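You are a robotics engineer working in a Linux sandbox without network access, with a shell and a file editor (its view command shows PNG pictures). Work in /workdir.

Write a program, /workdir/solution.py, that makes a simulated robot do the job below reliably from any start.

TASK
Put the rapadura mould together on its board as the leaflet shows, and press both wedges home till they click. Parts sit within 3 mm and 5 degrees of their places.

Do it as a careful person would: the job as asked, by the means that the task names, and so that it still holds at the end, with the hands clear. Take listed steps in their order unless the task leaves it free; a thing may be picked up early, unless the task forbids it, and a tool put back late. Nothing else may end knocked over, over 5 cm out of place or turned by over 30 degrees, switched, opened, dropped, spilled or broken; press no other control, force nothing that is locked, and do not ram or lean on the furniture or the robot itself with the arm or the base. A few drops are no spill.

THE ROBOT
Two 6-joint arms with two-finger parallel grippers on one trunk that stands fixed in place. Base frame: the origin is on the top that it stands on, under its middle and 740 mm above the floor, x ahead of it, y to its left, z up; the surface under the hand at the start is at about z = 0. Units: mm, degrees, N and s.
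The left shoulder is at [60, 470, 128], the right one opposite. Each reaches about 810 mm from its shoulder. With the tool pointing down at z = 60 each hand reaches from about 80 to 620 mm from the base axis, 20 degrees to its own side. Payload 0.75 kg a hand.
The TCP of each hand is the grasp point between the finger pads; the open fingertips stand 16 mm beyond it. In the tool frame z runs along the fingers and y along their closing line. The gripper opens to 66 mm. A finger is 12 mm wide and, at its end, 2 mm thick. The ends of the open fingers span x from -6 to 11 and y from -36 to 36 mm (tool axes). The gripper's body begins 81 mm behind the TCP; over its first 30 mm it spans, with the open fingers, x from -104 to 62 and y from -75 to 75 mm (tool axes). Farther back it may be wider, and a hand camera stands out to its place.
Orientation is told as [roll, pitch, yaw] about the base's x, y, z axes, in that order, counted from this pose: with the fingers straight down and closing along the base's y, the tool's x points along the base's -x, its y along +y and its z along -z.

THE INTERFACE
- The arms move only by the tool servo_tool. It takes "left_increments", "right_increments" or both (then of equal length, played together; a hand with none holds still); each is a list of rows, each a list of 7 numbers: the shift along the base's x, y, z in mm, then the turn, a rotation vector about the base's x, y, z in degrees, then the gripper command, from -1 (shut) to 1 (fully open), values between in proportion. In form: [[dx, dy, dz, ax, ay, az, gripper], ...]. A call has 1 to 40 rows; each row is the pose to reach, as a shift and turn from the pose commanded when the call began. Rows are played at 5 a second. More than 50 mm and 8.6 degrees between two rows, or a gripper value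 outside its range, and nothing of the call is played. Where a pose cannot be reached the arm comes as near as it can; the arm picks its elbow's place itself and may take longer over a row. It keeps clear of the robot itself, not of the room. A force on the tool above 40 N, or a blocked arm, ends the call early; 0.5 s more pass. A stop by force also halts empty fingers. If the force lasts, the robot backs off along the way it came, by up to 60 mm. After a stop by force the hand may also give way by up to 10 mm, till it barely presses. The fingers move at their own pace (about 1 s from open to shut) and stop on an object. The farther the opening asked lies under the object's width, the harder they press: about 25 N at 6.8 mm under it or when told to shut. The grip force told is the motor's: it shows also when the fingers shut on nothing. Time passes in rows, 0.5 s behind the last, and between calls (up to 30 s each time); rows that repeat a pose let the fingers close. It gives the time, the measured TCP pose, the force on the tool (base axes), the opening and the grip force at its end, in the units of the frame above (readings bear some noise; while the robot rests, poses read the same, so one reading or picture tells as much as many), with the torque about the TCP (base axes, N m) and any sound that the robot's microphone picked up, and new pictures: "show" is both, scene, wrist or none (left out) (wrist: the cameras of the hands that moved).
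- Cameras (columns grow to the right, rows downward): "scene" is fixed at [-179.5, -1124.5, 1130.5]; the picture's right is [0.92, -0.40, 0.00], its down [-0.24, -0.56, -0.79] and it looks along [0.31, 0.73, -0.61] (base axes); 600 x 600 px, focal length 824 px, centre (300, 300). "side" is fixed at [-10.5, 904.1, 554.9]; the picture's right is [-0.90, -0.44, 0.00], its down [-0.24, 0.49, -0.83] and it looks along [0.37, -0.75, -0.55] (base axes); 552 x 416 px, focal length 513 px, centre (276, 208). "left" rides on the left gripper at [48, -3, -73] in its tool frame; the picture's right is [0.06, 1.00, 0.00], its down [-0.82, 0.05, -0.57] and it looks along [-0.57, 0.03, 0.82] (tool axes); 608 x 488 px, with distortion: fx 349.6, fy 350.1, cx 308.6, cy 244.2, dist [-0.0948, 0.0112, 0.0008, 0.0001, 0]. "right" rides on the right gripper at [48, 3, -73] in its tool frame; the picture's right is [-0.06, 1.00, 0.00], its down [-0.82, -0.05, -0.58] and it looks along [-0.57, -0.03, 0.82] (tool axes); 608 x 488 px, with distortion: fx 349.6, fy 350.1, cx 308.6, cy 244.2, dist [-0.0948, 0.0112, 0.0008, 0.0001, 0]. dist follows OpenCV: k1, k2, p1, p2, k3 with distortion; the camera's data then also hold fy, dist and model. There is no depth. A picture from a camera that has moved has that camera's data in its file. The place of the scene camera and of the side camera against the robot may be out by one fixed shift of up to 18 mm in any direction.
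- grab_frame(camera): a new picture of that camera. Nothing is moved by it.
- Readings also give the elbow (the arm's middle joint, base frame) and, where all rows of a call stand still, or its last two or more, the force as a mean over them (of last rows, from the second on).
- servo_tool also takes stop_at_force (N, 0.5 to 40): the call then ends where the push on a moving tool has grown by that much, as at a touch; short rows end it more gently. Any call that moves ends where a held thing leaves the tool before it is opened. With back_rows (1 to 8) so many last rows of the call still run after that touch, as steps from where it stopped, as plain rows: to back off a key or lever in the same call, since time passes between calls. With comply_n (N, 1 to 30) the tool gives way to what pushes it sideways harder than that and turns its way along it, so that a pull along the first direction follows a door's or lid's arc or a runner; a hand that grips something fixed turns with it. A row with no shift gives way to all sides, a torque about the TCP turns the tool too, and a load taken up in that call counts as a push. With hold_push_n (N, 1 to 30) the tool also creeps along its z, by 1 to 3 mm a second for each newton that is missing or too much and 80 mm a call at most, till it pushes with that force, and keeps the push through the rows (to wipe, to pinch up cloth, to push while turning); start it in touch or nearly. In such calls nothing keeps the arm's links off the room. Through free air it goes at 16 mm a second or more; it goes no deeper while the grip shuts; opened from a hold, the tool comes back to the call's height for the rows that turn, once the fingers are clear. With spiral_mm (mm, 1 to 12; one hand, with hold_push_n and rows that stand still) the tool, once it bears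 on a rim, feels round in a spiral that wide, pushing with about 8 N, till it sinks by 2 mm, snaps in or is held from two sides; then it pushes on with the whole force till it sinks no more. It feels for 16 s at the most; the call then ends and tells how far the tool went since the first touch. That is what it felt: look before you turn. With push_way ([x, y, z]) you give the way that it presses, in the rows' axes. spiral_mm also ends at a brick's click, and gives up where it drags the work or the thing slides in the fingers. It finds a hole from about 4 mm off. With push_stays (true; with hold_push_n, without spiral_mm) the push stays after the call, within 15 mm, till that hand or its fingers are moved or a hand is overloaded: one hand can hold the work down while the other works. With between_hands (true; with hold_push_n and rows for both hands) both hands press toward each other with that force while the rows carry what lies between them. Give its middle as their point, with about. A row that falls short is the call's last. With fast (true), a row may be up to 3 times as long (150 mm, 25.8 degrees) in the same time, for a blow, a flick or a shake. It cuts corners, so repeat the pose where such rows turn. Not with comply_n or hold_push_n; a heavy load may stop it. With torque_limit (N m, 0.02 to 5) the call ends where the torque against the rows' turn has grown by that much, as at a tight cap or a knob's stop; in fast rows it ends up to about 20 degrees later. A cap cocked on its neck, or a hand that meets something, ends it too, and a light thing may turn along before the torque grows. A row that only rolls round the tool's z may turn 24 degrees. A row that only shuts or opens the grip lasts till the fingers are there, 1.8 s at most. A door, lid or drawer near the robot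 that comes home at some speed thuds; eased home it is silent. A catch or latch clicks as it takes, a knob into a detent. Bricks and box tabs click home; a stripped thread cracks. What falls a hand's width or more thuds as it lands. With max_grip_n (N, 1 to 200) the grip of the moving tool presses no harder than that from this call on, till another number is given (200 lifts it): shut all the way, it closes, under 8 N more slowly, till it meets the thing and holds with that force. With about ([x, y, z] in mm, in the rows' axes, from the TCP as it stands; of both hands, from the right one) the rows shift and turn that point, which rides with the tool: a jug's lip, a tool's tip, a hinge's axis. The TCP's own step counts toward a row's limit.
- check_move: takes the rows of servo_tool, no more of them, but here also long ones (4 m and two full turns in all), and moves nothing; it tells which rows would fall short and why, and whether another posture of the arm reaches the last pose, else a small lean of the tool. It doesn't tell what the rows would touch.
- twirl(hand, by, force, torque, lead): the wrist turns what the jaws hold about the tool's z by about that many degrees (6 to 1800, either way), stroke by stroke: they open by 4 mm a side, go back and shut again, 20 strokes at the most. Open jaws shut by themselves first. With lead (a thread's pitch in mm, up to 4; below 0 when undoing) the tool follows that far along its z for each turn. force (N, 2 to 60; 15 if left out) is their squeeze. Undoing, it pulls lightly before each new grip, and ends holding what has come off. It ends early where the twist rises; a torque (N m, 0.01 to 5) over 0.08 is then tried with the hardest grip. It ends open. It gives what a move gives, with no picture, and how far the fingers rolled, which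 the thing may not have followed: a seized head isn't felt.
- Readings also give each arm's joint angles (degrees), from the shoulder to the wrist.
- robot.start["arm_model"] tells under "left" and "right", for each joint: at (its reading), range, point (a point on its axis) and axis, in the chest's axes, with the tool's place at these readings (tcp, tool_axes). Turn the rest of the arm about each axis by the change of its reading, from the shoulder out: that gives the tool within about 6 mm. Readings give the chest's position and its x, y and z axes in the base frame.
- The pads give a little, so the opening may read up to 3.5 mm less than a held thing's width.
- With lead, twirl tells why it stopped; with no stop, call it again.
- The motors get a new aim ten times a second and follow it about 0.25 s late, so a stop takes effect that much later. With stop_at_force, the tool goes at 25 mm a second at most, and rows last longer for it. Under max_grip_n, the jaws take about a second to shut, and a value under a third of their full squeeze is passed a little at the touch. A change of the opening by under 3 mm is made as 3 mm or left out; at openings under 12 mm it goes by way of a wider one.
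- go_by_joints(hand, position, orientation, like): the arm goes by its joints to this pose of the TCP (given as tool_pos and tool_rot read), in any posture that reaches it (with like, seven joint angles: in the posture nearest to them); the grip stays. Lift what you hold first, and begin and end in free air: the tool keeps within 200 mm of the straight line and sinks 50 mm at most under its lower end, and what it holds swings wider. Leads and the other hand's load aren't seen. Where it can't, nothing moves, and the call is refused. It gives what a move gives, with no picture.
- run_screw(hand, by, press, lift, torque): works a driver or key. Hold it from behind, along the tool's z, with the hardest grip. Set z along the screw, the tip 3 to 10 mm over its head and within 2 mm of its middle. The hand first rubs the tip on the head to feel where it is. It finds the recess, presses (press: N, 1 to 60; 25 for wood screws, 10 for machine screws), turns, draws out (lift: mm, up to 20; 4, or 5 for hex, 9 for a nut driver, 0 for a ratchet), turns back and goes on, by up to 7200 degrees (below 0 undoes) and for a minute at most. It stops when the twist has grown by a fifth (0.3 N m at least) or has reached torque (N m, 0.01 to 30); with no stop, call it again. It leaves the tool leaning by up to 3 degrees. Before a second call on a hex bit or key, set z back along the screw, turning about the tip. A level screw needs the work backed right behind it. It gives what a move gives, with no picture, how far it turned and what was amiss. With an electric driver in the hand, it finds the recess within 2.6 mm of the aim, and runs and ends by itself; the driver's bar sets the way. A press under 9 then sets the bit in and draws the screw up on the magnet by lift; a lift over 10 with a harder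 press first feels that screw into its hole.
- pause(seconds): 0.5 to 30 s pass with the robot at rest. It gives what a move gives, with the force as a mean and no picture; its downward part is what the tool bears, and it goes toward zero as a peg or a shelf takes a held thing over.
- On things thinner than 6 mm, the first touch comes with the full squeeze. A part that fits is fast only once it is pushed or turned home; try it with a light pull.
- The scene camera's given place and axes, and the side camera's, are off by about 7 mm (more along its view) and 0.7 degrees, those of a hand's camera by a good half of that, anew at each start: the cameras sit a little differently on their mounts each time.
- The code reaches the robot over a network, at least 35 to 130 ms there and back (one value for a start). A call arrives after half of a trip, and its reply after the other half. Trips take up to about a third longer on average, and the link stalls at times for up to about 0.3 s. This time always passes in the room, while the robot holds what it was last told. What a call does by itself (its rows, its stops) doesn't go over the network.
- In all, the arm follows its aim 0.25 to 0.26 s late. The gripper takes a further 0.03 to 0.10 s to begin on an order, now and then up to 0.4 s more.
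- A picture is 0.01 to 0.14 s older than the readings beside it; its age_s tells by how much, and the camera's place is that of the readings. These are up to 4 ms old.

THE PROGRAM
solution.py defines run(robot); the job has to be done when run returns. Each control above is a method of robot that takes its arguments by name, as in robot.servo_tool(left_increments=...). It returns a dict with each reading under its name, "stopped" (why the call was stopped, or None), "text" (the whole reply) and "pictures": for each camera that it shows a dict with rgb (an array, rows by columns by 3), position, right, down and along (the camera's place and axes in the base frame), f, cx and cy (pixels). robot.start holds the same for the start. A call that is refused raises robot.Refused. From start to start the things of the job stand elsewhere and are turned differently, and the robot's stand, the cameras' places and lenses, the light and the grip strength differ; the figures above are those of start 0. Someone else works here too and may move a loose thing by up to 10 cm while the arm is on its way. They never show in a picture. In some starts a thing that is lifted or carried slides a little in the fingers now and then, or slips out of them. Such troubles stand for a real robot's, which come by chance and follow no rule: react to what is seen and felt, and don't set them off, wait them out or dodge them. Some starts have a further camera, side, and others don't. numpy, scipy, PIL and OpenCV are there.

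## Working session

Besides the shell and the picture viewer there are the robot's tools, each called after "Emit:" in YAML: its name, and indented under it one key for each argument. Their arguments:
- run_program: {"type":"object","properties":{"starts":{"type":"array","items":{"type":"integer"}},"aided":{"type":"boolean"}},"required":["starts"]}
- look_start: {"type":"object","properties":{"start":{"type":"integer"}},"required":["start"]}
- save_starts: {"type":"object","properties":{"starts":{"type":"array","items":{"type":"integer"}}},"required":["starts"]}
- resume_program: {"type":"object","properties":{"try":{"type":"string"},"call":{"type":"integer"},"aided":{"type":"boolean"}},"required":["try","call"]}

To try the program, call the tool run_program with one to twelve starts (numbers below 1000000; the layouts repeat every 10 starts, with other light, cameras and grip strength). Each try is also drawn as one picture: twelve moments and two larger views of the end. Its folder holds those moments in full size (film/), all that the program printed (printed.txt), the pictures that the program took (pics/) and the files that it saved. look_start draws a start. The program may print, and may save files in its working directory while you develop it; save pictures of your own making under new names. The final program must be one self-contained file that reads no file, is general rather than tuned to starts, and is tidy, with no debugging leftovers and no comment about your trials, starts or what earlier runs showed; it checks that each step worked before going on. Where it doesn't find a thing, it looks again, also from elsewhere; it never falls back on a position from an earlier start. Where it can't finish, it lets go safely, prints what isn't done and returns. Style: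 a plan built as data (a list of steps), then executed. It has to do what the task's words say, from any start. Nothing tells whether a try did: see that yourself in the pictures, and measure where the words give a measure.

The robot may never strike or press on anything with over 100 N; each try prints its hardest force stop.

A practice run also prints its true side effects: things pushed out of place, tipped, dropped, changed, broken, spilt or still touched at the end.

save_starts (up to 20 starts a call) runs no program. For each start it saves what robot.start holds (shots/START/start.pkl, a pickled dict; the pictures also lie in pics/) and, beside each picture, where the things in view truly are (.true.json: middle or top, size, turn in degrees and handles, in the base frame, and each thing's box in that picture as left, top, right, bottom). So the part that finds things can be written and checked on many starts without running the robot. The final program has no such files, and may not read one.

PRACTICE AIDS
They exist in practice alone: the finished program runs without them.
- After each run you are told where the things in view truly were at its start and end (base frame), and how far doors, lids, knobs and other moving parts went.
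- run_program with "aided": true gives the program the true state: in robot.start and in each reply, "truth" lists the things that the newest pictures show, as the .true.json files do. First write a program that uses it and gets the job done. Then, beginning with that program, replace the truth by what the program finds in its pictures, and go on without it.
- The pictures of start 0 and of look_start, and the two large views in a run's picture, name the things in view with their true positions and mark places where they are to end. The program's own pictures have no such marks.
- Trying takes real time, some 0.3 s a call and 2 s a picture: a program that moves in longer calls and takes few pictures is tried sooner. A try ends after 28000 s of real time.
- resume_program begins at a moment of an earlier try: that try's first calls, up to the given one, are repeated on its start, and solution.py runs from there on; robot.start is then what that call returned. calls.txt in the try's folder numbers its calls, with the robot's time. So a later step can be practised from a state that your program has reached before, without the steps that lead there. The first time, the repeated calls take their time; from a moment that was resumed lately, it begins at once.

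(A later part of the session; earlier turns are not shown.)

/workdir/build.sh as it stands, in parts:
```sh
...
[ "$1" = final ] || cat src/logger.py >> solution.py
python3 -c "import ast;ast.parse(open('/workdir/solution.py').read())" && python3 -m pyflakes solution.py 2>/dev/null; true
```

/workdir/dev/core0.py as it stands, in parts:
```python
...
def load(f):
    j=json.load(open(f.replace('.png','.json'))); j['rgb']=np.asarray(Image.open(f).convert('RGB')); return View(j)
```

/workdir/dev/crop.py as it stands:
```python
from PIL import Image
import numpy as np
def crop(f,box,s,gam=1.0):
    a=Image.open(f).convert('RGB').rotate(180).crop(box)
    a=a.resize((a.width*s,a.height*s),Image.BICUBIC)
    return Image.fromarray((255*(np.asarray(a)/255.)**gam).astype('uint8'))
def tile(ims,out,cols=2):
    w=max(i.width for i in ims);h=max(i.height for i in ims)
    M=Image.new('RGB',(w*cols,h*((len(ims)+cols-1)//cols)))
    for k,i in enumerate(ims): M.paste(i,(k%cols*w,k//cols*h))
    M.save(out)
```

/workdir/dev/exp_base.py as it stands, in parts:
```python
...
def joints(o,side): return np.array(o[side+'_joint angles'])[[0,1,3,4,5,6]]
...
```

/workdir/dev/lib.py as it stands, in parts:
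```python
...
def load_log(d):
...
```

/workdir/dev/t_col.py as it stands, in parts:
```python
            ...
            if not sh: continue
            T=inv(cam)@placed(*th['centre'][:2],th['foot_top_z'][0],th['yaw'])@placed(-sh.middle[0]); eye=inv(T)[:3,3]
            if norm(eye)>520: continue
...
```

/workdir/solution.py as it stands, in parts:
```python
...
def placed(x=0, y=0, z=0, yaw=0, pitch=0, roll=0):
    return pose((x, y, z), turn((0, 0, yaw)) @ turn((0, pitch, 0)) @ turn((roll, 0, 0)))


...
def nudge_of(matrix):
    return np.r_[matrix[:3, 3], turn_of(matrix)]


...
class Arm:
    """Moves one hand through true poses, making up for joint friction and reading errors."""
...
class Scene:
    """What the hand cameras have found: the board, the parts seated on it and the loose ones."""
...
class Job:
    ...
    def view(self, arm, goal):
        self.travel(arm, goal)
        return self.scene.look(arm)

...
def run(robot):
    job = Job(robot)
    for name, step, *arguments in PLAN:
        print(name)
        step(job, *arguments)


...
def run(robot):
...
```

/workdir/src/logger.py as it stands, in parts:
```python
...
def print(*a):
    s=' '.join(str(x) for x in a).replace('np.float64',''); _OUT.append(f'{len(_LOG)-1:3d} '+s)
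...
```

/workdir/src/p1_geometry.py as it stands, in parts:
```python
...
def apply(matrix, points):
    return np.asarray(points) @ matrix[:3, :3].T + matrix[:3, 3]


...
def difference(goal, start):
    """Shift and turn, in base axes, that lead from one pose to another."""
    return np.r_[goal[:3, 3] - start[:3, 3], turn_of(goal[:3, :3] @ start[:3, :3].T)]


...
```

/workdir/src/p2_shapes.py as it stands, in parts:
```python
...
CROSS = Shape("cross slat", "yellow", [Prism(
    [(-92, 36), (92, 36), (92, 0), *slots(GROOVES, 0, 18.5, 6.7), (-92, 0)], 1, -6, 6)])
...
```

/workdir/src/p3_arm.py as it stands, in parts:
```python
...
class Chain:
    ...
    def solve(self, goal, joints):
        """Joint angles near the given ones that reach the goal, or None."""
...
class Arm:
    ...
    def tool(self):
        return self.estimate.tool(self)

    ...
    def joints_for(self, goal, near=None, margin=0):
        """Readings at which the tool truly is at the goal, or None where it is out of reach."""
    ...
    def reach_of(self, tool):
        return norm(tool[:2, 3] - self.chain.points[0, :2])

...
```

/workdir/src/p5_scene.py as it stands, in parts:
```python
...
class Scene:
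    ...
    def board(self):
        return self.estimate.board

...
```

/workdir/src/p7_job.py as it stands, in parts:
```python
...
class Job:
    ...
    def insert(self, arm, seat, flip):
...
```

View /workdir/v/m.png

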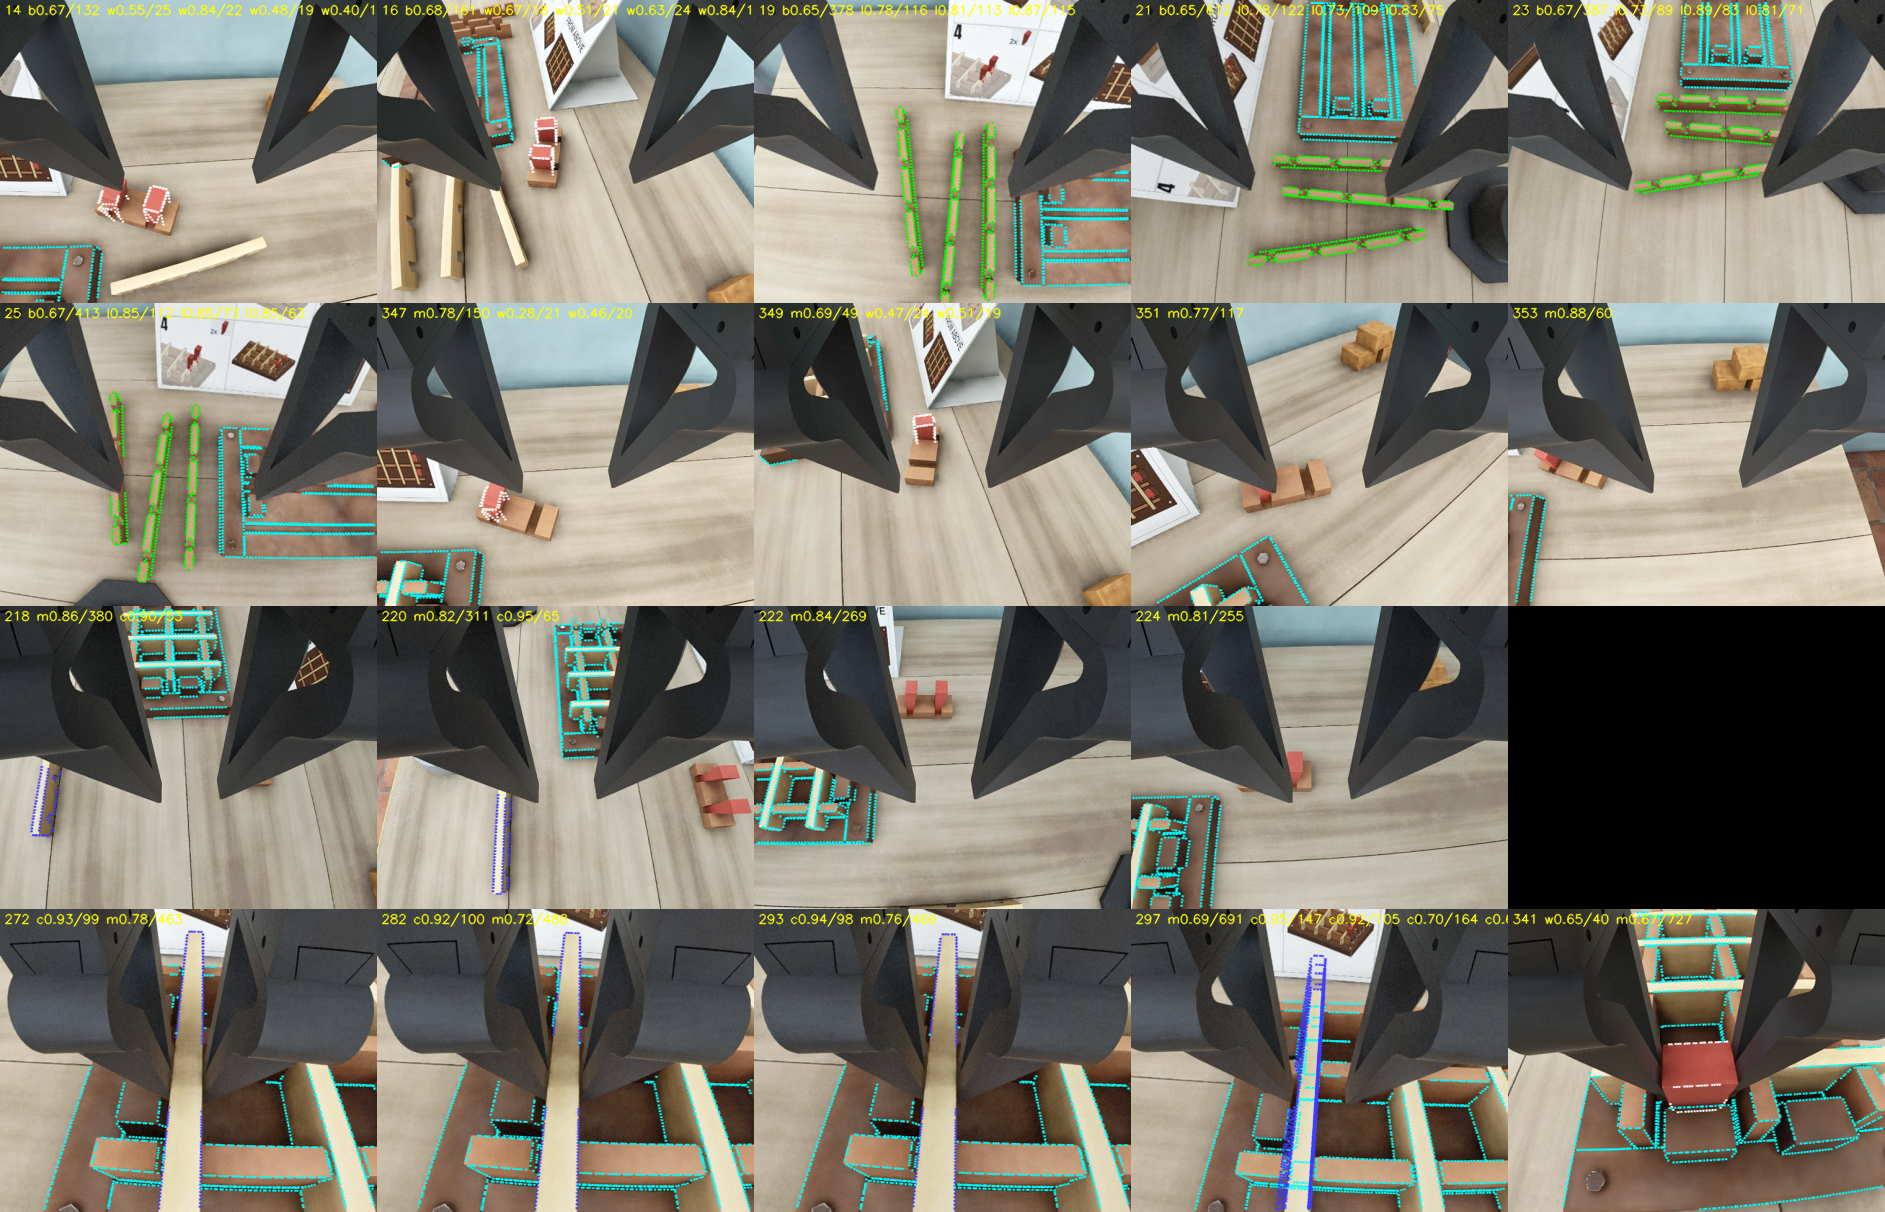

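```bash
cd /workdir; cat > /tmp/z.py <<'E'
import sys; sys.path.insert(0,'/workdir/dev')
from lib import *
import cv2
ims=[]
for d,calls in (('runs/014_start5',(111,113)),('runs/014_start7',(142,144))):
    log=load_log(d); F=pickle.load(open(d+'/fits.pkl','rb'))
    for k in calls:
        im=log[k][2]['pictures']['left']['rgb'][::-1,::-1]
        f=[f for f in F if f['call']==k and f['name']=='cross slat'][0]; px=np.array([607,487])-f['px'].astype(float)
        top=px[px[:,1].argmin()]; 
        for (x0,y0,w,h) in ((int(top[0])-60,int(top[1])-25,110,70),(235,400,110,70)):
            c=cv2.resize(np.ascontiguousarray(im[y0:y0+h,x0:x0+w]),None,fx=4,fy=4,interpolation=cv2.INTER_CUBIC)
            for u in px: cv2.circle(c,tuple(np.round(((u-(x0,y0)+.5)*4-.5)).astype(int).tolist()),1,(0,0,255),-1)
            ims.append(Image.fromarray(c))
        row=im[440:450].mean(0)[:,1]; j=px[(abs(px[:,1]-445)<4)][:,0]; print(d,k,np.round(j,1))
        for e in (j.min(),j.max()): print('   ',int(e)-6,row[int(e)-6:int(e)+8].round().astype(int))
tile(ims,'v/m.png',4)
E
python3 /tmp/z.py
```

```text
runs/014_start5 111 [317.  247.5 246.8]
    240 [110 112 112 115 116 115 112 158 217 223 214 211 210 210]
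    311 [192 191 189 190 192 186 166 125 133 146 148 148 146 145]
runs/014_start5 113 [318.8 247. ]
    241 [ 57  57  59  60  59  58 109 205 222 215 213 214 212 211]
    312 [200 199 200 199 197 194 186 106  51  46  45  45  45  43]
runs/014_start7 142 [320.8 320.5 263.5 263. ]
    257 [160 159 159 160 161 161 172 213 223 216 215 218 219 218]
    314 [201 199 199 199 197 197 190 163 122 163 168 167 164 166]
runs/014_start7 144 [322.  263.5 263. ]
    257 [ 65  64  65  65  63  63 105 189 218 217 216 216 216 214]
    316 [202 203 205 204 202 190 149  70  47  51  51  48  51  49]
```

View /workdir/v/m.png

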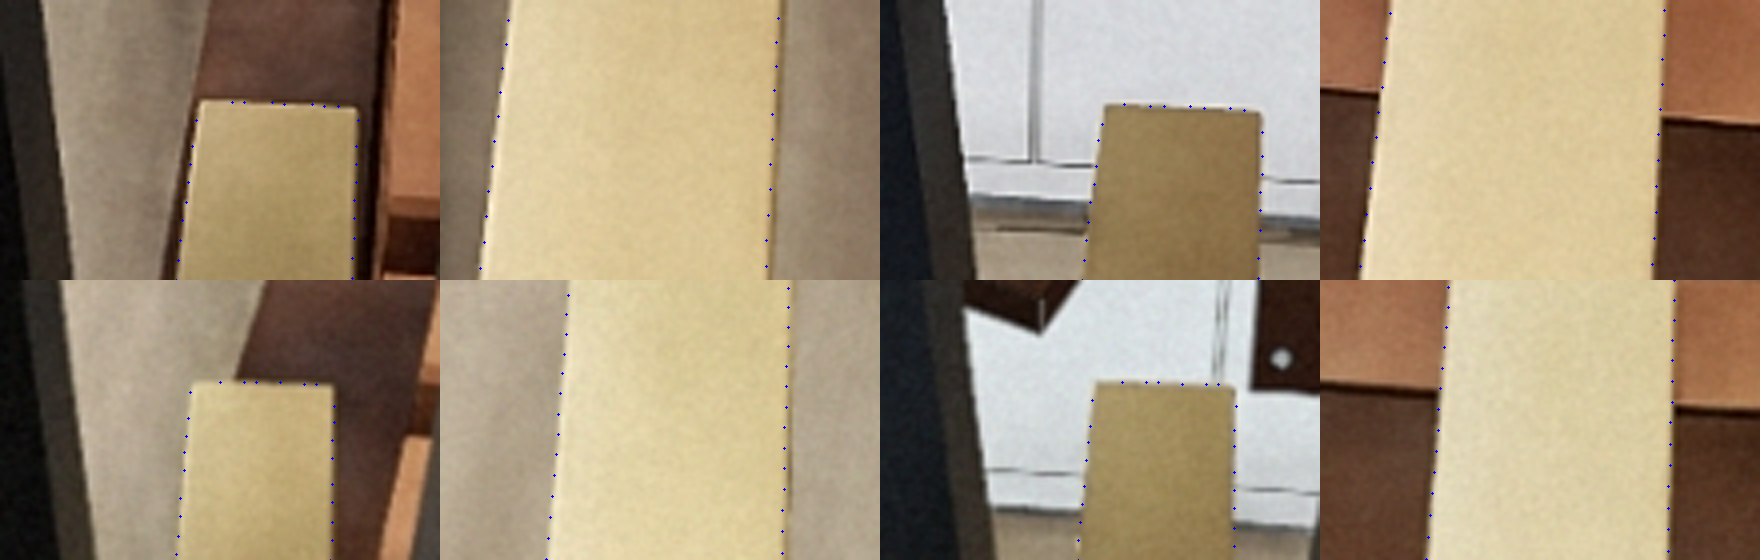

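```bash
cd /workdir; cat > dev/replay.py <<'E'
"""Replays a logged run through its own solution.py; hook(S) may patch the module first."""
from lib import *
import types,tempfile
class Out(Exception): pass
def replay(d,hook=None,source=None,upto=10**9):
    log=load_log(d); S=types.ModuleType('S'); sys.modules['S']=S
    exec(compile(open(source or d+'/solution.py').read(),'sol','exec'),S.__dict__)
    class R:
        start=log[0][2]; Refused=type('Refused',(Exception,),{}); k=0
        def __getattr__(s,name):
            def call(**kw):
                R.k+=1
                if R.k>=min(len(log),upto) or log[R.k][0]!=name: raise Out(f'{R.k} {name}')
                return log[R.k][2]
            return call
    S.R=R; S.LOG=log
    if hook: hook(S)
    here=os.getcwd(); os.chdir(tempfile.mkdtemp())
    try: S.run(R())
    finally: os.chdir(here)
    return S
E
cat > /tmp/h.py <<'E'
import sys; sys.path.insert(0,'/workdir/dev')
from replay import *
LOOKS=[]
def hook(S):
    g=S.Arm.grip
    def grip(a,o):
        b=a.tool; g(a,o)
        if o==0: print('closing move (tool axes)',S.nudge_of(S.inv(b)@a.tool)); a.first=2
    S.Arm.grip=grip
    m=S.Scene.measure_hold
    def mh(s,a):
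        h=a.hold; m(s,a)
        if getattr(a,'first',0):
            if a.first==2: a.h0=h
            a.first-=1; print('     ',a.held.name,S.R.k,'hold change at pads',S.nudge_of(S.placed(-3,0,-9)@a.hold@S.inv(a.h0)@S.placed(3,0,9)))
    S.Scene.measure_hold=mh
    l=S.Scene.look
    def look(s,a):
        r=l(s,a); LOOKS.append(dict(d=D,k=S.R.k,side=a.side,camera=a.camera,clear=np.packbits(a.view.clear),board=s.board,held=a.held and a.held.name,filled=len(s.filled))); return r
    S.Scene.look=look
D=sys.argv[1]; t=time.time(); S=replay(D,hook); print(time.time()-t,S._OUT[-1][-100:]); pickle.dump(LOOKS,open(D+'/looks.pkl','wb'))
E
(python3 /tmp/h.py runs/014_start7 > /tmp/o7 & python3 /tmp/h.py runs/014_start5 >/tmp/o5; wait; python3 /tmp/h.py runs/014_start2 >/tmp/o2 ); cat /tmp/o7 /tmp/o5 /tmp/o2 | grep -v '^ *File\|^    [a-z~r]' | cut -c1-150
```

```text
closing move (tool axes) [0.2 0.1 0.  0.  0.  0. ]
      long slat 34 hold change at pads [-0.9 -0.1 -0.1 -0.3  0.  -0.1]
      long slat 36 hold change at pads [-1.  -0.1  0.  -0.4 -0.2 -0.2]
closing move (tool axes) [-0.3 -0.7 -0.4  0.2  0.   0. ]
      long slat 69 hold change at pads [-0.5 -0.  -0.1  0.  -0.  -0. ]
      long slat 71 hold change at pads [-0.6 -0.   0.1 -0.1 -0.2 -0.1]
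closing move (tool axes) [ 0.   0.3 -0.  -0.3 -0.  -0. ]
      long slat 107 hold change at pads [-0.4  0.   0.4  0.3 -0.2  0.1]
      long slat 109 hold change at pads [-0.5  0.1  0.6  0.  -0.4  0. ]
closing move (tool axes) [-0.5 -0.3 -1.9 -0.1 -0.2 -0. ]
      cross slat 142 hold change at pads [ 0.1  0.2  1.3  0.1 -0.4 -0.1]
      cross slat 144 hold change at pads [ 0.3  0.1  0.2  0.1  1.  -0.1]
closing move (tool axes) [-0.   0.   0.1 -0.   0.   0. ]
      cross slat 185 hold change at pads [-0.6  0.3  1.   0.3 -0.9 -0.3]
      cross slat 187 hold change at pads [-0.7  0.1  0.   0.2  0.9 -0.4]
closing move (tool axes) [ 0.   0.1  0.1  0.1  0.  -0. ]
      cross slat 225 hold change at pads [ 0.5 -0.1  1.1  0.1 -0.1 -0. ]
      cross slat 227 hold change at pads [ 0.5  0.   1.   0.   0.1 -0. ]
closing move (tool axes) [0.1 0.  0.3 0.  0.  0. ]
      cross slat 263 hold change at pads [-0.7  0.2 -0.7  0.1  0.  -0.1]
      cross slat 265 hold change at pads [-1.   0.3 -0.1  0.1 -0.2 -0.1]
closing move (tool axes) [ 0.2 -0.2 -0.  -0.2 -0.  -0.1]
      wedge 319 hold change at pads [-0.9 -0.2  0.1  0.2 -0.   0. ]
      wedge 321 hold change at pads [-0.4 -0.3 -0.4  0.3 -0.4  0. ]
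353   found wedge []
353 Traceback (most recent call last):
S.Trouble: no loose wedge is to be seen

21.859432697296143 "sol", line 1064, in fill
S.Trouble: no loose wedge is to be seen

closing move (tool axes) [-0.5 -0.5 -0.2  0.1 -0.1  0. ]
      long slat 28 hold change at pads [-0.2 -0.   0.3 -0.4 -0.1 -0.1]
      long slat 30 hold change at pads [-0.2 -0.   0.4 -0.7 -0.2 -0.2]
closing move (tool axes) [ 0.2 -0.1 -0.4  0.  -0.1  0. ]
      long slat 62 hold change at pads [-0.3 -0.   0.8 -0.2 -0.   0.1]
      long slat 64 hold change at pads [-0.3  0.   0.9 -0.3 -0.1 -0. ]
closing move (tool axes) [-0.3 -0.2 -0.1 -0.1 -0.  -0.1]
      long slat 84 hold change at pads [-0.1  0.   0.1  0.  -0.2  0. ]
      long slat 86 hold change at pads [-0.2  0.   0.2 -0.2 -0.3 -0.1]
closing move (tool axes) [ 0.5 -0.2  0.5 -0.   0.1  0. ]
      cross slat 111 hold change at pads [-0.3  0.1  0.1  0.  -0.5  0.2]
      cross slat 113 hold change at pads [-0.3 -0.  -0.8 -0.   0.4  0.1]
closing move (tool axes) [ 0.3  0.8 -0.1 -0.3 -0.  -0.1]
      cross slat 146 hold change at pads [-0.6  0.2  1.1  0.2 -0.6 -0.3]
      cross slat 148 hold change at pads [-0.1  0.1  0.1  0.1  0.4 -0.3]
closing move (tool axes) [ 0.7  0.5  0.3 -0.2 -0.  -0.1]
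      cross slat 178 hold change at pads [-0.2  0.1 -1.3  0.  -0.  -0. ]
      cross slat 180 hold change at pads [-0.   0.  -1.4  0.  -0.1  0. ]
closing move (tool axes) [ 0.2  0.2  0.5 -0.   0.   0. ]
      cross slat 199 hold change at pads [-0.4 -0.2 -1.7 -0.2 -0.1 -0.3]
      cross slat 201 hold change at pads [-0.4 -0.2 -1.5 -0.2 -0.1 -0.3]
224   found cross slat []
224 Traceback (most recent call last):
S.Trouble: no loose cross slat is to be seen

15.53873896598816 , line 1064, in fill
S.Trouble: no loose cross slat is to be seen

closing move (tool axes) [-0.  -0.3  0.2 -0.3 -0.   0.1]
      long slat 32 hold change at pads [-0.2  0.  -0.3  0.1 -0.4 -0.1]
      long slat 34 hold change at pads [-0.2 -0.   2.5  0.  -0.3 -0.1]
closing move (tool axes) [ 0.1  0.8 -0.  -0.2 -0.  -0. ]
      long slat 63 hold change at pads [-0.3 -0.   0.1 -0.2 -0.2  0.2]
      long slat 65 hold change at pads [-0.4  0.   0.1 -0.4 -0.2  0.1]
closing move (tool axes) [-0.5  0.5  0.6 -0.2 -0.   0. ]
      long slat 100 hold change at pads [ 0.3  0.1 -0.4  0.2  0.3  0. ]
      long slat 102 hold change at pads [ 0.3 -0.   2.5 -0.   0.2 -0.1]
closing move (tool axes) [0.3 0.  0.6 0.1 0.2 0.3]
      cross slat 131 hold change at pads [-0.4 -0.1 -0.2 -0.2 -0.6 -0.4]
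      cross slat 133 hold change at pads [-0.7 -0.  -1.  -0.1 -0.  -0.4]
closing move (tool axes) [-0.3  0.2  0.8  0.  -0.1 -0. ]
      cross slat 167 hold change at pads [-0.1  0.3 -0.3  0.2 -0.8 -0.1]
      cross slat 169 hold change at pads [ 0.3  0.1 -1.3  0.1  1.  -0.2]
closing move (tool axes) [ 0.   0.3 -0.1 -0.1  0.  -0.2]
      cross slat 231 hold change at pads [ 1.4  0.2  0.6  0.1 -1.6  0.1]
      cross slat 233 hold change at pads [ 2.   0.2  0.6  0.1 -2.2  0.1]
closing move (tool axes) [-0.2 -0.2 -1.1  0.1  0.1  0.1]
      cross slat 249 hold change at pads [-1.2 -0.   0.4  0.   3.7  0.2]
      cross slat 251 hold change at pads [-0.   0.1  0.9  0.   4.4  0. ]
279   found cross slat []
279 Traceback (most recent call last):
S.Trouble: no loose cross slat is to be seen

21.105358362197876 , line 1064, in fill
S.Trouble: no loose cross slat is to be seen
```

```bash
cd /workdir; cat > /tmp/h2.py <<'E'
import sys; sys.path.insert(0,'/workdir/dev')
from replay import *
def hook(S):
    l=S.Scene.look
    def look(s,a):
        r=l(s,a)
        if a.held is S.CROSS and a.side=='left':
            c=S.apply(a.tool@a.hold,S.CROSS.middle); T=S.LOG[S.R.k][2]['truth']; t=min((t for t in T if t['name']=='cross slat'),key=lambda t:S.norm(c-t['centre']))
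            e=c-s.board[:3,3]+(320,150,0)
            if e[2]<100: print(S.R.k,'est',e,'true',t['centre'],t['foot_top_z'],t['tilt'],'tip z',S.apply(a.tool,[(-2,0,16.6),(8,0,17.7)])[:,2],[u['centre'][0] for u in T if u['name']=='long slat'])
        return r
    S.Scene.look=look
S=replay(sys.argv[1],hook)
E
python3 /tmp/h2.py runs/014_start7 | grep est; python3 /tmp/h2.py runs/014_start5 | grep est
```

```text
147 est [319.7 184.8  90.9] true [320.0, 184.0, 91.0] [73.0, 109.0] 0 tip z [87.2 87.3] [321.0, 386.0, 255.0]
150 est [319.6 185.5  61. ] true [321.0, 185.0, 62.0] [35.0, 88.0] 5 tip z [54.1 54.2] [320.0, 386.0, 255.0]
153 est [319.3 184.6  56.1] true [321.0, 184.0, 57.0] [37.0, 76.0] 1 tip z [51.7 51.1] [320.0, 386.0, 255.0]
155 est [319.9 184.3  47.9] true [321.0, 183.0, 49.0] [30.0, 67.0] 0 tip z [44.  43.3] [321.0, 387.0, 255.0]
192 est [319.6 116.1  89.6] true [319.0, 115.0, 89.0] [71.0, 107.0] 0 tip z [83.1 84.5] [321.0, 387.0, 255.0]
195 est [320.3 115.1  90.2] true [320.0, 114.0, 90.0] [71.0, 108.0] 0 tip z [83.8 85.1] [321.0, 387.0, 255.0]
198 est [320.3 115.   59. ] true [320.0, 114.0, 59.0] [40.0, 77.0] 0 tip z [52.8 54.1] [321.0, 387.0, 254.0]
200 est [320.  115.2  49.1] true [320.0, 114.0, 49.0] [30.0, 69.0] 1 tip z [42.2 43.6] [320.0, 386.0, 254.0]
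232 est [320.5  44.7  92.4] true [321.0, 46.0, 93.0] [73.0, 112.0] 1 tip z [93.3 88.5] [320.0, 386.0, 254.0]
235 est [323.7  44.7  64.2] true [324.0, 45.0, 65.0] [39.0, 90.0] 5 tip z [67.9 63. ] [322.0, 388.0, 256.0]
238 est [321.8  45.6  60.1] true [321.0, 46.0, 59.0] [39.0, 79.0] 1 tip z [61.4 55.9] [321.0, 387.0, 254.0]
240 est [321.7  46.   51.6] true [321.0, 46.0, 51.0] [32.0, 70.0] 1 tip z [52.5 46.9] [321.0, 386.0, 254.0]
269 est [318.5 255.   90.2] true [320.0, 255.0, 90.0] [72.0, 108.0] 1 tip z [86.4 85.4] [321.0, 386.0, 254.0]
272 est [318.8 253.   66. ] true [321.0, 253.0, 65.0] [47.0, 84.0] 1 tip z [62.1 61. ] [321.0, 387.0, 254.0]
278 est [318.  253.3  66.1] true [321.0, 253.0, 65.0] [47.0, 84.0] 1 tip z [62.2 61.1] [321.0, 387.0, 255.0]
282 est [317.5 251.7  66.2] true [321.0, 252.0, 65.0] [47.0, 84.0] 1 tip z [62.1 60.9] [321.0, 387.0, 255.0]
288 est [319.5 252.4  66.9] true [323.0, 252.0, 66.0] [48.0, 84.0] 1 tip z [62.7 61.6] [322.0, 388.0, 256.0]
291 est [316.7 253.1  66. ] true [320.0, 253.0, 65.0] [47.0, 84.0] 1 tip z [62.  60.8] [320.0, 386.0, 255.0]
293 est [316.9 253.2  65.9] true [320.0, 253.0, 65.0] [46.0, 84.0] 1 tip z [61.9 60.7] [320.0, 386.0, 255.0]
118 est [320.8 184.7  92. ] true [320.0, 185.0, 92.0] [74.0, 110.0] 0 tip z [88.1 88.3] [386.0, 254.0, 320.0]
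121 est [319.9 185.   59.7] true [320.0, 185.0, 60.0] [38.0, 82.0] 2 tip z [54.2 54.5] [385.0, 254.0, 320.0]
123 est [318.8 184.4  48.3] true [319.0, 185.0, 48.0] [30.0, 66.0] 0 tip z [44. 44.] [386.0, 254.0, 320.0]
153 est [320.  115.5  90.7] true [318.0, 115.0, 91.0] [72.0, 110.0] 1 tip z [86.  87.5] [386.0, 254.0, 320.0]
156 est [320.3 115.   59.5] true [319.0, 115.0, 59.0] [37.0, 81.0] 2 tip z [56.  57.2] [385.0, 253.0, 319.0]
158 est [320.6 113.8  48.1] true [320.0, 114.0, 48.0] [30.0, 66.0] 0 tip z [43.2 44.7] [386.0, 253.0, 320.0]
205 est [319.1  44.8  91.1] true [318.0, 44.0, 91.0] [72.0, 109.0] 1 tip z [85.2 82.7] [386.0, 253.0, 320.0]
209 est [319.1  44.9  60. ] true [319.0, 45.0, 60.0] [41.0, 79.0] 1 tip z [54.  51.6] [386.0, 253.0, 319.0]
211 est [319.2  45.2  48. ] true [319.0, 45.0, 48.0] [30.0, 66.0] 0 tip z [42.4 39.9] [386.0, 253.0, 320.0]
```

```bash
cd /workdir; cat > /tmp/h3.py <<'E'
import sys; sys.path.insert(0,'/workdir/dev')
from replay import *
rows=[]
def hook(S):
    f=S.Arm.follow
    def follow(a,path,touching=False,**o):
        q0=a.joints.copy(); c0=a.chain.solve(a.aim,q0); want=a.joints_for(path[-1]); prev=a.joints_for(path[-3]) if len(path)>2 else q0
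        r=f(a,path,touching,**o)
        c=a.chain.solve(a.aim,a.joints)
        if c is not None and c0 is not None and not r: rows.append(dict(k=S.R.k,side=a.side,q0=q0,c0=c0,want=want,prev=prev,q=a.joints.copy(),c=c,touch=touching,n=len(path),held=a.held is not None,reach=a.reach_of(a.reading),err=S.difference(a.tool,path[-1])))
        return r
    S.Arm.follow=follow
S=replay(sys.argv[1],hook); pickle.dump(rows,open('/tmp/rows_'+sys.argv[1][-1]+'.pkl','wb'))
E
(python3 /tmp/h3.py runs/014_start7 >/dev/null & python3 /tmp/h3.py runs/014_start5 > /dev/null; wait;  python3 /tmp/h3.py runs/014_start2 >/dev/null)
python3 - <<'E'
import pickle,numpy as np
np.set_printoptions(suppress=True,precision=2,linewidth=220)
import matplotlib; matplotlib.use('Agg'); import matplotlib.pyplot as plt
fig,ax=plt.subplots(3,6,figsize=(19,10))
for r,s in enumerate('752'):
    R=[x for x in pickle.load(open(f'/tmp/rows_{s}.pkl','rb')) if not x['touch'] and x['side']=='left']
    small=[x for x in R if abs(x['want']-x['q0']).max()<1.5]; big=[x for x in R if abs(x['want']-x['q0']).max()>=1.5]
    print(s,len(small),np.std([x['err'] for x in small],0),len(big),np.std([x['err'] for x in big],0))
    for j in range(6):
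        ax[r,j].scatter([x['want'][j]-x['q0'][j] for x in small],[x['q'][j]-x['q0'][j] for x in small],s=12,c=[x['reach'] for x in small]); ax[r,j].plot([-.6,.6],[-.6,.6],'k',lw=.5); ax[r,j].set_xlim(-.8,.8); ax[r,j].set_ylim(-.8,.8); ax[r,j].grid()
plt.tight_layout(); plt.savefig('/workdir/v/m.png',dpi=80)
E
```

```text
Traceback (most recent call last):
  File "<stdin>", line 3, in <module>
ModuleNotFoundError: No module named 'matplotlib'
```

```bash
cd /workdir; cat > /tmp/p.py <<'E'
import pickle,numpy as np
np.set_printoptions(suppress=True,precision=2,linewidth=220,floatmode='fixed')
for r,s in enumerate('752'):
    R=[x for x in pickle.load(open(f'/tmp/rows_{s}.pkl','rb')) if not x['touch'] and x['side']=='left']
    small=[x for x in R if abs(x['want']-x['q0']).max()<1.5]; big=[x for x in R if abs(x['want']-x['q0']).max()>=1.5]
    print(s,len(small),np.std([x['err'] for x in small],0),len(big),np.std([x['err'] for x in big],0))
R=[x for x in pickle.load(open(f'/tmp/rows_7.pkl','rb')) if x['side']=='left' and (69<x['k']<88 or 164<x['k']<196)]
for x in R:
    J=[0,1,2,4]
    print(x['k'],'want',(x['want']-x['q0'])[J],'got',(x['q']-x['q0'])[J],'dcmd',(x['c']-x['c0'])[J],'lag',(x['c']-x['q'])[J],x['err'][:3].round(1))
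E
python3 /tmp/p.py
```

```text
7 68 [0.90 1.14 2.28 0.28 0.18 0.16] 70 [2.06 1.67 1.99 0.22 0.19 0.19]
5 38 [0.53 0.72 1.56 0.16 0.14 0.16] 54 [1.01 0.94 1.60 0.16 0.18 0.15]
2 49 [0.70 0.83 2.01 0.19 0.16 0.17] 64 [1.07 1.15 1.93 0.22 0.26 0.18]
70 want [ 32.32  22.56 -27.28   4.35] got [ 32.46  22.34 -26.88   4.20] dcmd [ 32.25  23.71 -27.28   4.50] lag [ 0.01 -0.01 -1.15  0.29] [-1.40  0.70 -0.40]
72 want [  0.08   4.47   6.40 -10.62] got [ -0.07   4.20   6.63 -10.95] dcmd [  0.11   4.43   7.31 -11.22] lag [ 0.19  0.21 -0.48  0.02] [0.40 0.30 0.80]
73 want [ 0.15  0.26 -0.23  0.32] got [ 0.12  0.31 -0.49  0.53] dcmd [ 0.07  0.14 -0.90  0.69] lag [ 0.14  0.05 -0.88  0.17] [ 0.40 -0.60  0.90]
74 want [ 0.03 -0.04  0.26 -0.21] got [ 0.00  0.03  0.13 -0.16] dcmd [-0.08 -0.90  0.83 -0.56] lag [ 0.06 -0.88 -0.18 -0.22] [1.00 0.20 0.10]
75 want [ 0.02 -0.07  0.13 -0.05] got [ 0.02 -0.05  0.35 -0.01] dcmd [ 0.00 -0.97  0.04  0.27] lag [ 0.05 -1.80 -0.49  0.06] [-0.30  1.60 -1.20]
77 want [ 0.05  0.05 -0.40  0.13] got [ 0.02  0.02 -0.38  0.21] dcmd [ 0.02  0.96 -0.96  0.36] lag [ 0.04 -0.86 -1.07  0.21] [0.30 0.60 0.10]
79 want [ 0.08  0.02  0.03 -0.13] got [ 0.10  0.01 -0.04 -0.24] dcmd [ 0.16  0.02  0.37 -0.54] lag [ 0.10 -0.85 -0.65 -0.09] [ 0.50 -0.70  0.40]
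80 want [-0.03  0.01  0.07  0.12] got [ 0.12 -0.05  0.10  0.58] dcmd [-0.05  0.01  0.39  0.49] lag [-0.06 -0.80 -0.36 -0.18] [-1.60  0.90  0.30]
81 want [-0.14  0.06 -0.03 -0.47] got [ 0.03  0.05  0.01 -0.06] dcmd [-0.09  0.94 -0.34 -0.52] lag [-0.18  0.10 -0.71 -0.64] [-1.70  0.70 -0.10]
82 want [-0.17  0.01 -0.04 -0.41] got [-0.01  0.02 -0.07 -0.23] dcmd [-0.08 -0.93  0.01 -0.10] lag [-0.26 -0.86 -0.63 -0.50] [-0.90 -0.20  0.10]
84 want [-0.16  0.01  0.03 -0.18] got [-0.00  0.03 -0.10 -0.07] dcmd [-0.05  0.02 -0.07 -0.05] lag [-0.31 -0.86 -0.60 -0.49] [-0.40 -0.80  0.50]
85 want [-0.16 -0.02  0.13 -0.12] got [-0.06 -0.05  0.06 -0.15] dcmd [-0.04  0.03  0.39 -0.02] lag [-0.29 -0.78 -0.26 -0.36] [ 0.00 -0.70  0.60]
87 want [-0.07  1.26  1.40 -2.56] got [-0.08  1.00  1.24 -2.39] dcmd [ 0.01  2.14  1.35 -2.59] lag [-0.21  0.35 -0.16 -0.56] [ 0.40 -0.50  2.50]
166 want [ 48.55  83.12 -83.03 -13.32] got [ 49.06  82.63 -82.67 -13.29] dcmd [ 48.52  83.49 -83.61 -14.03] lag [-0.02 -0.23 -1.26 -0.07] [-5.40 -1.70  3.10]
167 want [-0.51  0.48 -0.36 -0.02] got [-0.38  0.55 -0.68  0.04] dcmd [-0.54  0.39 -0.28  0.24] lag [-0.19 -0.39 -0.85  0.12] [-1.10 -1.40  1.20]
168 want [-0.13 -0.07  0.33 -0.06] got [-0.14 -0.19  0.22 -0.05] dcmd [-0.07 -2.84  0.87 -0.25] lag [-0.11 -3.04 -0.20 -0.08] [ 0.20 -0.30  1.90]
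169 want [ 0.01  0.12  0.11 -0.01] got [0.01 0.38 0.35 0.40] dcmd [0.08 2.84 0.05 0.24] lag [-0.05 -0.58 -0.51 -0.25] [-1.40  2.00 -4.60]
170 want [-0.01 -0.26 -0.25 -0.42] got [ 0.20 -0.02 -2.36  0.28] dcmd [ 0.01 -2.80 -0.80 -0.24] lag [-0.24 -3.37  1.06 -0.77] [ 0.10 -4.10  9.50]
172 want [-0.14 -0.24  4.51 -3.16] got [-0.02  0.28  2.89 -2.65] dcmd [-0.02 -0.06  3.29 -2.71] lag [-0.24 -3.71  1.46 -0.82] [-0.20 -3.50  3.80]
173 want [-0.12 -0.52  1.63 -0.50] got [ 0.00 -0.27  0.55 -0.09] dcmd [-0.04 -0.14  0.28 -0.15] lag [-0.28 -3.57  1.20 -0.88] [-0.00 -2.00  3.40]
174 want [-0.12 -0.25  1.08 -0.42] got [-0.01 -0.22  0.61 -0.40] dcmd [-0.03 -0.05  0.24 -0.10] lag [-0.31 -3.40  0.82 -0.58] [-0.00 -1.60  2.40]
175 want [-0.11 -0.03  0.47 -0.01] got [-0.06 -0.06  0.13  0.57] dcmd [-0.03  1.47  0.10  0.26] lag [-0.28 -1.88  0.79 -0.89] [-1.20  0.30  2.00]
177 want [-0.02  0.44  5.68 -6.23] got [-0.03  0.83  5.85 -6.06] dcmd [ 0.14  1.82  5.41 -5.91] lag [-0.10 -0.89  0.35 -0.74] [-1.40  1.40 -5.30]
178 want [ 0.01 -0.39 -0.17 -0.17] got [ 0.05 -0.31 -1.34 -0.08] dcmd [-0.03 -2.93 -0.89 -0.05] lag [-0.18 -3.51  0.80 -0.71] [ 1.60 -3.70  6.20]
179 want [-0.04 -0.07  1.17 -0.09] got [ 0.00 -0.71  2.14 -0.76] dcmd [ 0.05 -0.00  1.02 -0.02] lag [-0.14 -2.80 -0.32  0.02] [-0.30  0.30  1.70]
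180 want [-0.04  0.64 -0.97  0.66] got [ 0.02  0.36 -0.28  0.40] dcmd [ 0.00  2.91 -0.87  0.65] lag [-0.15 -0.24 -0.91  0.27] [-0.90  1.00 -0.90]
181 want [-0.06  0.28 -0.68  0.26] got [-0.02  0.46 -0.64  0.57] dcmd [-0.14  0.09 -0.18  0.10] lag [-0.27 -0.62 -0.45 -0.20] [-0.80  1.30 -2.50]
183 want [-0.00 -0.53 -2.80  3.30] got [ 0.04 -0.70 -2.52  3.52] dcmd [ 0.12 -3.15 -2.76  3.51] lag [-0.18 -3.08 -0.70 -0.20] [-1.40  1.00 -0.00]
184 want [-0.12 -7.16 -1.64  8.40] got [-0.19 -7.75 -0.48  8.11] dcmd [-0.18 -7.15 -0.66  8.56] lag [-0.17 -2.48 -0.89  0.25] [-0.40  2.30 -0.50]
186 want [-16.72 -17.46  31.07  10.17] got [-16.53 -17.17  31.66   9.57] dcmd [-16.76 -16.99  31.93   9.96] lag [-0.41 -2.31 -0.61  0.64] [-1.20 -0.50 -5.40]
188 want [ 0.44 -0.42  4.64 -6.03] got [ 0.37 -0.31  4.29 -5.84] dcmd [ 0.68 -0.31  4.80 -6.72] lag [-0.09 -2.31 -0.11 -0.23] [ 0.60 -0.80  0.90]
189 want [ 0.07 -0.12  0.35 -0.19] got [ 0.08 -0.03  0.06 -0.11] dcmd [ 0.04 -0.03  0.16 -0.10] lag [-0.13 -2.30 -0.00 -0.21] [ 0.70 -0.80  0.70]
190 want [-0.01 -0.09  0.30 -0.07] got [ 0.03 -0.06  0.72 -0.61] dcmd [-0.10 -0.01  0.10 -0.03] lag [-0.26 -2.25 -0.62  0.37] [-0.10  0.00 -2.50]
191 want [-0.04 -0.03 -0.42  0.54] got [-0.02 -0.06  0.02  0.46] dcmd [ 0.03  1.13 -0.77  0.68] lag [-0.21 -1.06 -1.41  0.59] [-1.40  1.00 -1.80]
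193 want [-0.00 -0.02 -0.28  0.03] got [-0.01  0.07 -0.58  0.19] dcmd [-0.02 -0.06  0.01 -0.33] lag [-0.22 -1.19 -0.83  0.07] [ 0.60 -0.40  0.70]
194 want [ 0.01 -0.10  0.30 -0.16] got [-0.01 -0.10  0.44 -0.35] dcmd [-0.01 -1.12  0.78 -0.24] lag [-0.23 -2.21 -0.49  0.19] [ 0.10  0.10 -0.70]
```

```bash
cd /workdir; cat > /tmp/p.py <<'E'
import pickle,numpy as np
np.set_printoptions(suppress=True,precision=2,linewidth=220,floatmode='fixed')
log=pickle.load(open('runs/014_start7/log.pkl','rb'))
R=[x for x in pickle.load(open(f'/tmp/rows_7.pkl','rb')) if x['side']=='left' and (164<x['k']<184 or 210<x['k']<224)]
for x in R:
    o=log[x['k']][2]
    print(x['k'],'q',x['q'],'lag',(x['c']-x['q']),'F',o['left_wrist_force'],o['left_wrist_torque'],len(log[x['k']][1]['left_increments']),round(o['t'],1))
E
python3 /tmp/p.py
```

```text
166 q [ 62.09  54.81  31.80   9.95  78.79 144.03] lag [-0.02 -0.23 -1.26  0.12 -0.07 -0.06] F [-4.6, 9.5, -0.5] [0.18, 0.09, -0.02] 18 254.3
167 q [ 61.72  55.36  31.12   9.99  78.83 143.78] lag [-0.19 -0.39 -0.85  0.00  0.12  0.04] F [-6.3, 12.7, -1.9] [-0.14, -0.09, 0.07] 2 255.3
168 q [ 61.58  55.18  31.34   9.98  78.78 143.83] lag [-0.11 -3.04 -0.20  0.06 -0.08  0.17] F [8.5, -14.9, 1.2] [0.13, 0.05, -0.07] 2 256.4
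169 q [ 61.59  55.55  31.69  10.01  79.18 143.81] lag [-0.05 -0.58 -0.51  0.02 -0.25  0.24] F [-6.7, 12.6, -1.6] [-0.18, -0.05, -0.01] 2 257.4
170 q [ 61.79  55.54  29.33   9.82  79.46 144.26] lag [-0.24 -3.37  1.06  0.10 -0.77 -0.24] F [-1.3, 2.9, -3.1] [-0.18, -0.03, 0.03] 2 258.5
172 q [ 61.77  55.82  32.22   9.89  76.81 143.88] lag [-0.24 -3.71  1.46  0.03 -0.82 -0.38] F [8.0, -15.0, 0.4] [0.15, 0.12, -0.04] 2 259.7
173 q [ 61.77  55.55  32.76   9.64  76.72 143.89] lag [-0.28 -3.57  1.20  0.17 -0.88 -0.54] F [5.7, -10.4, -0.4] [0.06, 0.11, -0.04] 2 260.8
174 q [ 61.76  55.33  33.38   9.63  76.32 143.91] lag [-0.31 -3.40  0.82  0.33 -0.58 -0.68] F [7.8, -14.6, -0.1] [0.14, 0.06, 0.01] 2 261.8
175 q [ 61.71  55.27  33.51   9.84  76.88 143.41] lag [-0.28 -1.88  0.79  0.17 -0.89 -0.28] F [-4.9, 7.7, -2.3] [-0.13, -0.07, 0.01] 2 262.9
177 q [ 61.67  56.10  39.36  10.02  70.82 142.60] lag [-0.10 -0.89  0.35 -0.01 -0.74 -0.25] F [-0.6, 2.2, 1.9] [0.12, 0.15, -0.02] 6 265.8
178 q [ 61.72  55.78  38.01   9.81  70.75 143.00] lag [-0.18 -3.51  0.80  0.13 -0.71 -0.21] F [-0.2, 1.8, -3.4] [-0.13, -0.03, -0.01] 2 266.9
179 q [ 61.72  55.07  40.15   9.76  69.99 142.50] lag [-0.14 -2.80 -0.32  0.22  0.02 -0.17] F [7.0, -14.0, -1.1] [0.04, 0.02, 0.02] 2 267.9
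180 q [ 61.74  55.43  39.87   9.73  70.40 142.60] lag [-0.15 -0.24 -0.91  0.34  0.27  0.09] F [-5.1, 9.1, -0.1] [-0.03, -0.11, 0.01] 2 269.0
181 q [ 61.72  55.89  39.23   9.73  70.97 142.79] lag [-0.27 -0.62 -0.45  0.37 -0.20 -0.08] F [0.2, 0.1, 1.3] [0.13, 0.11, -0.02] 2 270.1
183 q [ 61.76  55.19  36.73   9.70  74.47 143.26] lag [-0.18 -3.08 -0.70  0.06 -0.20 -0.02] F [-0.2, 0.5, -3.2] [-0.17, -0.03, 0.0] 4 273.0
211 q [ 56.39  55.34  31.99  10.18  70.64 -29.12] lag [ 0.20 -0.46 -0.72  0.12 -0.51 -0.02] F [-7.6, 11.3, -0.4] [0.19, 0.07, -0.03] 17 314.7
212 q [ 57.04  55.61  33.31  10.15  69.37 -28.78] lag [ 0.22 -0.48 -1.73 -0.09  0.59  0.77] F [3.3, -4.9, 1.9] [0.16, 0.1, -0.04] 2 315.8
213 q [ 57.20  55.61  32.57  10.14  70.35 -27.88] lag [ 0.16 -1.92 -1.31 -0.14  0.47  0.19] F [7.9, -11.1, 0.9] [0.17, 0.11, -0.01] 2 316.8
214 q [ 57.13  55.60  32.70  10.12  70.21 -28.51] lag [ 0.01 -1.90 -1.72 -0.15  0.63  0.21] F [8.0, -11.4, 1.0] [0.17, 0.03, -0.02] 2 317.8
215 q [ 57.17  55.44  31.98  10.14  70.32 -28.14] lag [ 0.21 -1.76 -1.24 -0.19  0.60  0.39] F [6.6, -10.2, 0.4] [0.13, 0.11, -0.05] 2 318.9
217 q [ 57.23  56.00  39.44  10.67  62.16 -29.61] lag [ 0.15 -0.10 -1.23 -0.04  0.46  0.09] F [2.4, -2.4, 2.1] [0.17, 0.07, -0.06] 7 322.5
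218 q [ 57.23  55.99  39.39  10.63  62.33 -29.22] lag [-0.04  0.08 -2.01 -0.21  0.85  0.16] F [-3.2, 4.7, 1.4] [-0.08, 0.03, 0.03] 2 323.5
219 q [ 57.26  55.91  39.30  10.33  62.23 -29.38] lag [-0.06  0.29 -2.08  0.07  1.01 -0.14] F [-7.6, 11.9, -1.0] [-0.17, -0.02, 0.03] 2 324.6
220 q [ 57.25  56.09  38.96  10.55  62.49 -29.75] lag [-0.02  0.24 -1.87  0.06  0.83  0.19] F [0.3, -0.3, 1.2] [0.14, 0.05, 0.0] 2 325.6
221 q [ 57.24  56.42  38.66  10.57  62.71 -29.41] lag [-0.02 -0.02 -1.61 -0.05  0.62  0.29] F [-5.6, 10.1, 0.2] [-0.12, -0.14, 0.04] 2 326.6
223 q [ 57.11  55.69  35.54  10.63  66.46 -29.00] lag [ 0.06 -2.65 -1.45 -0.27  0.37  0.39] F [0.1, 1.1, -4.9] [-0.11, -0.06, 0.01] 4 329.5
```

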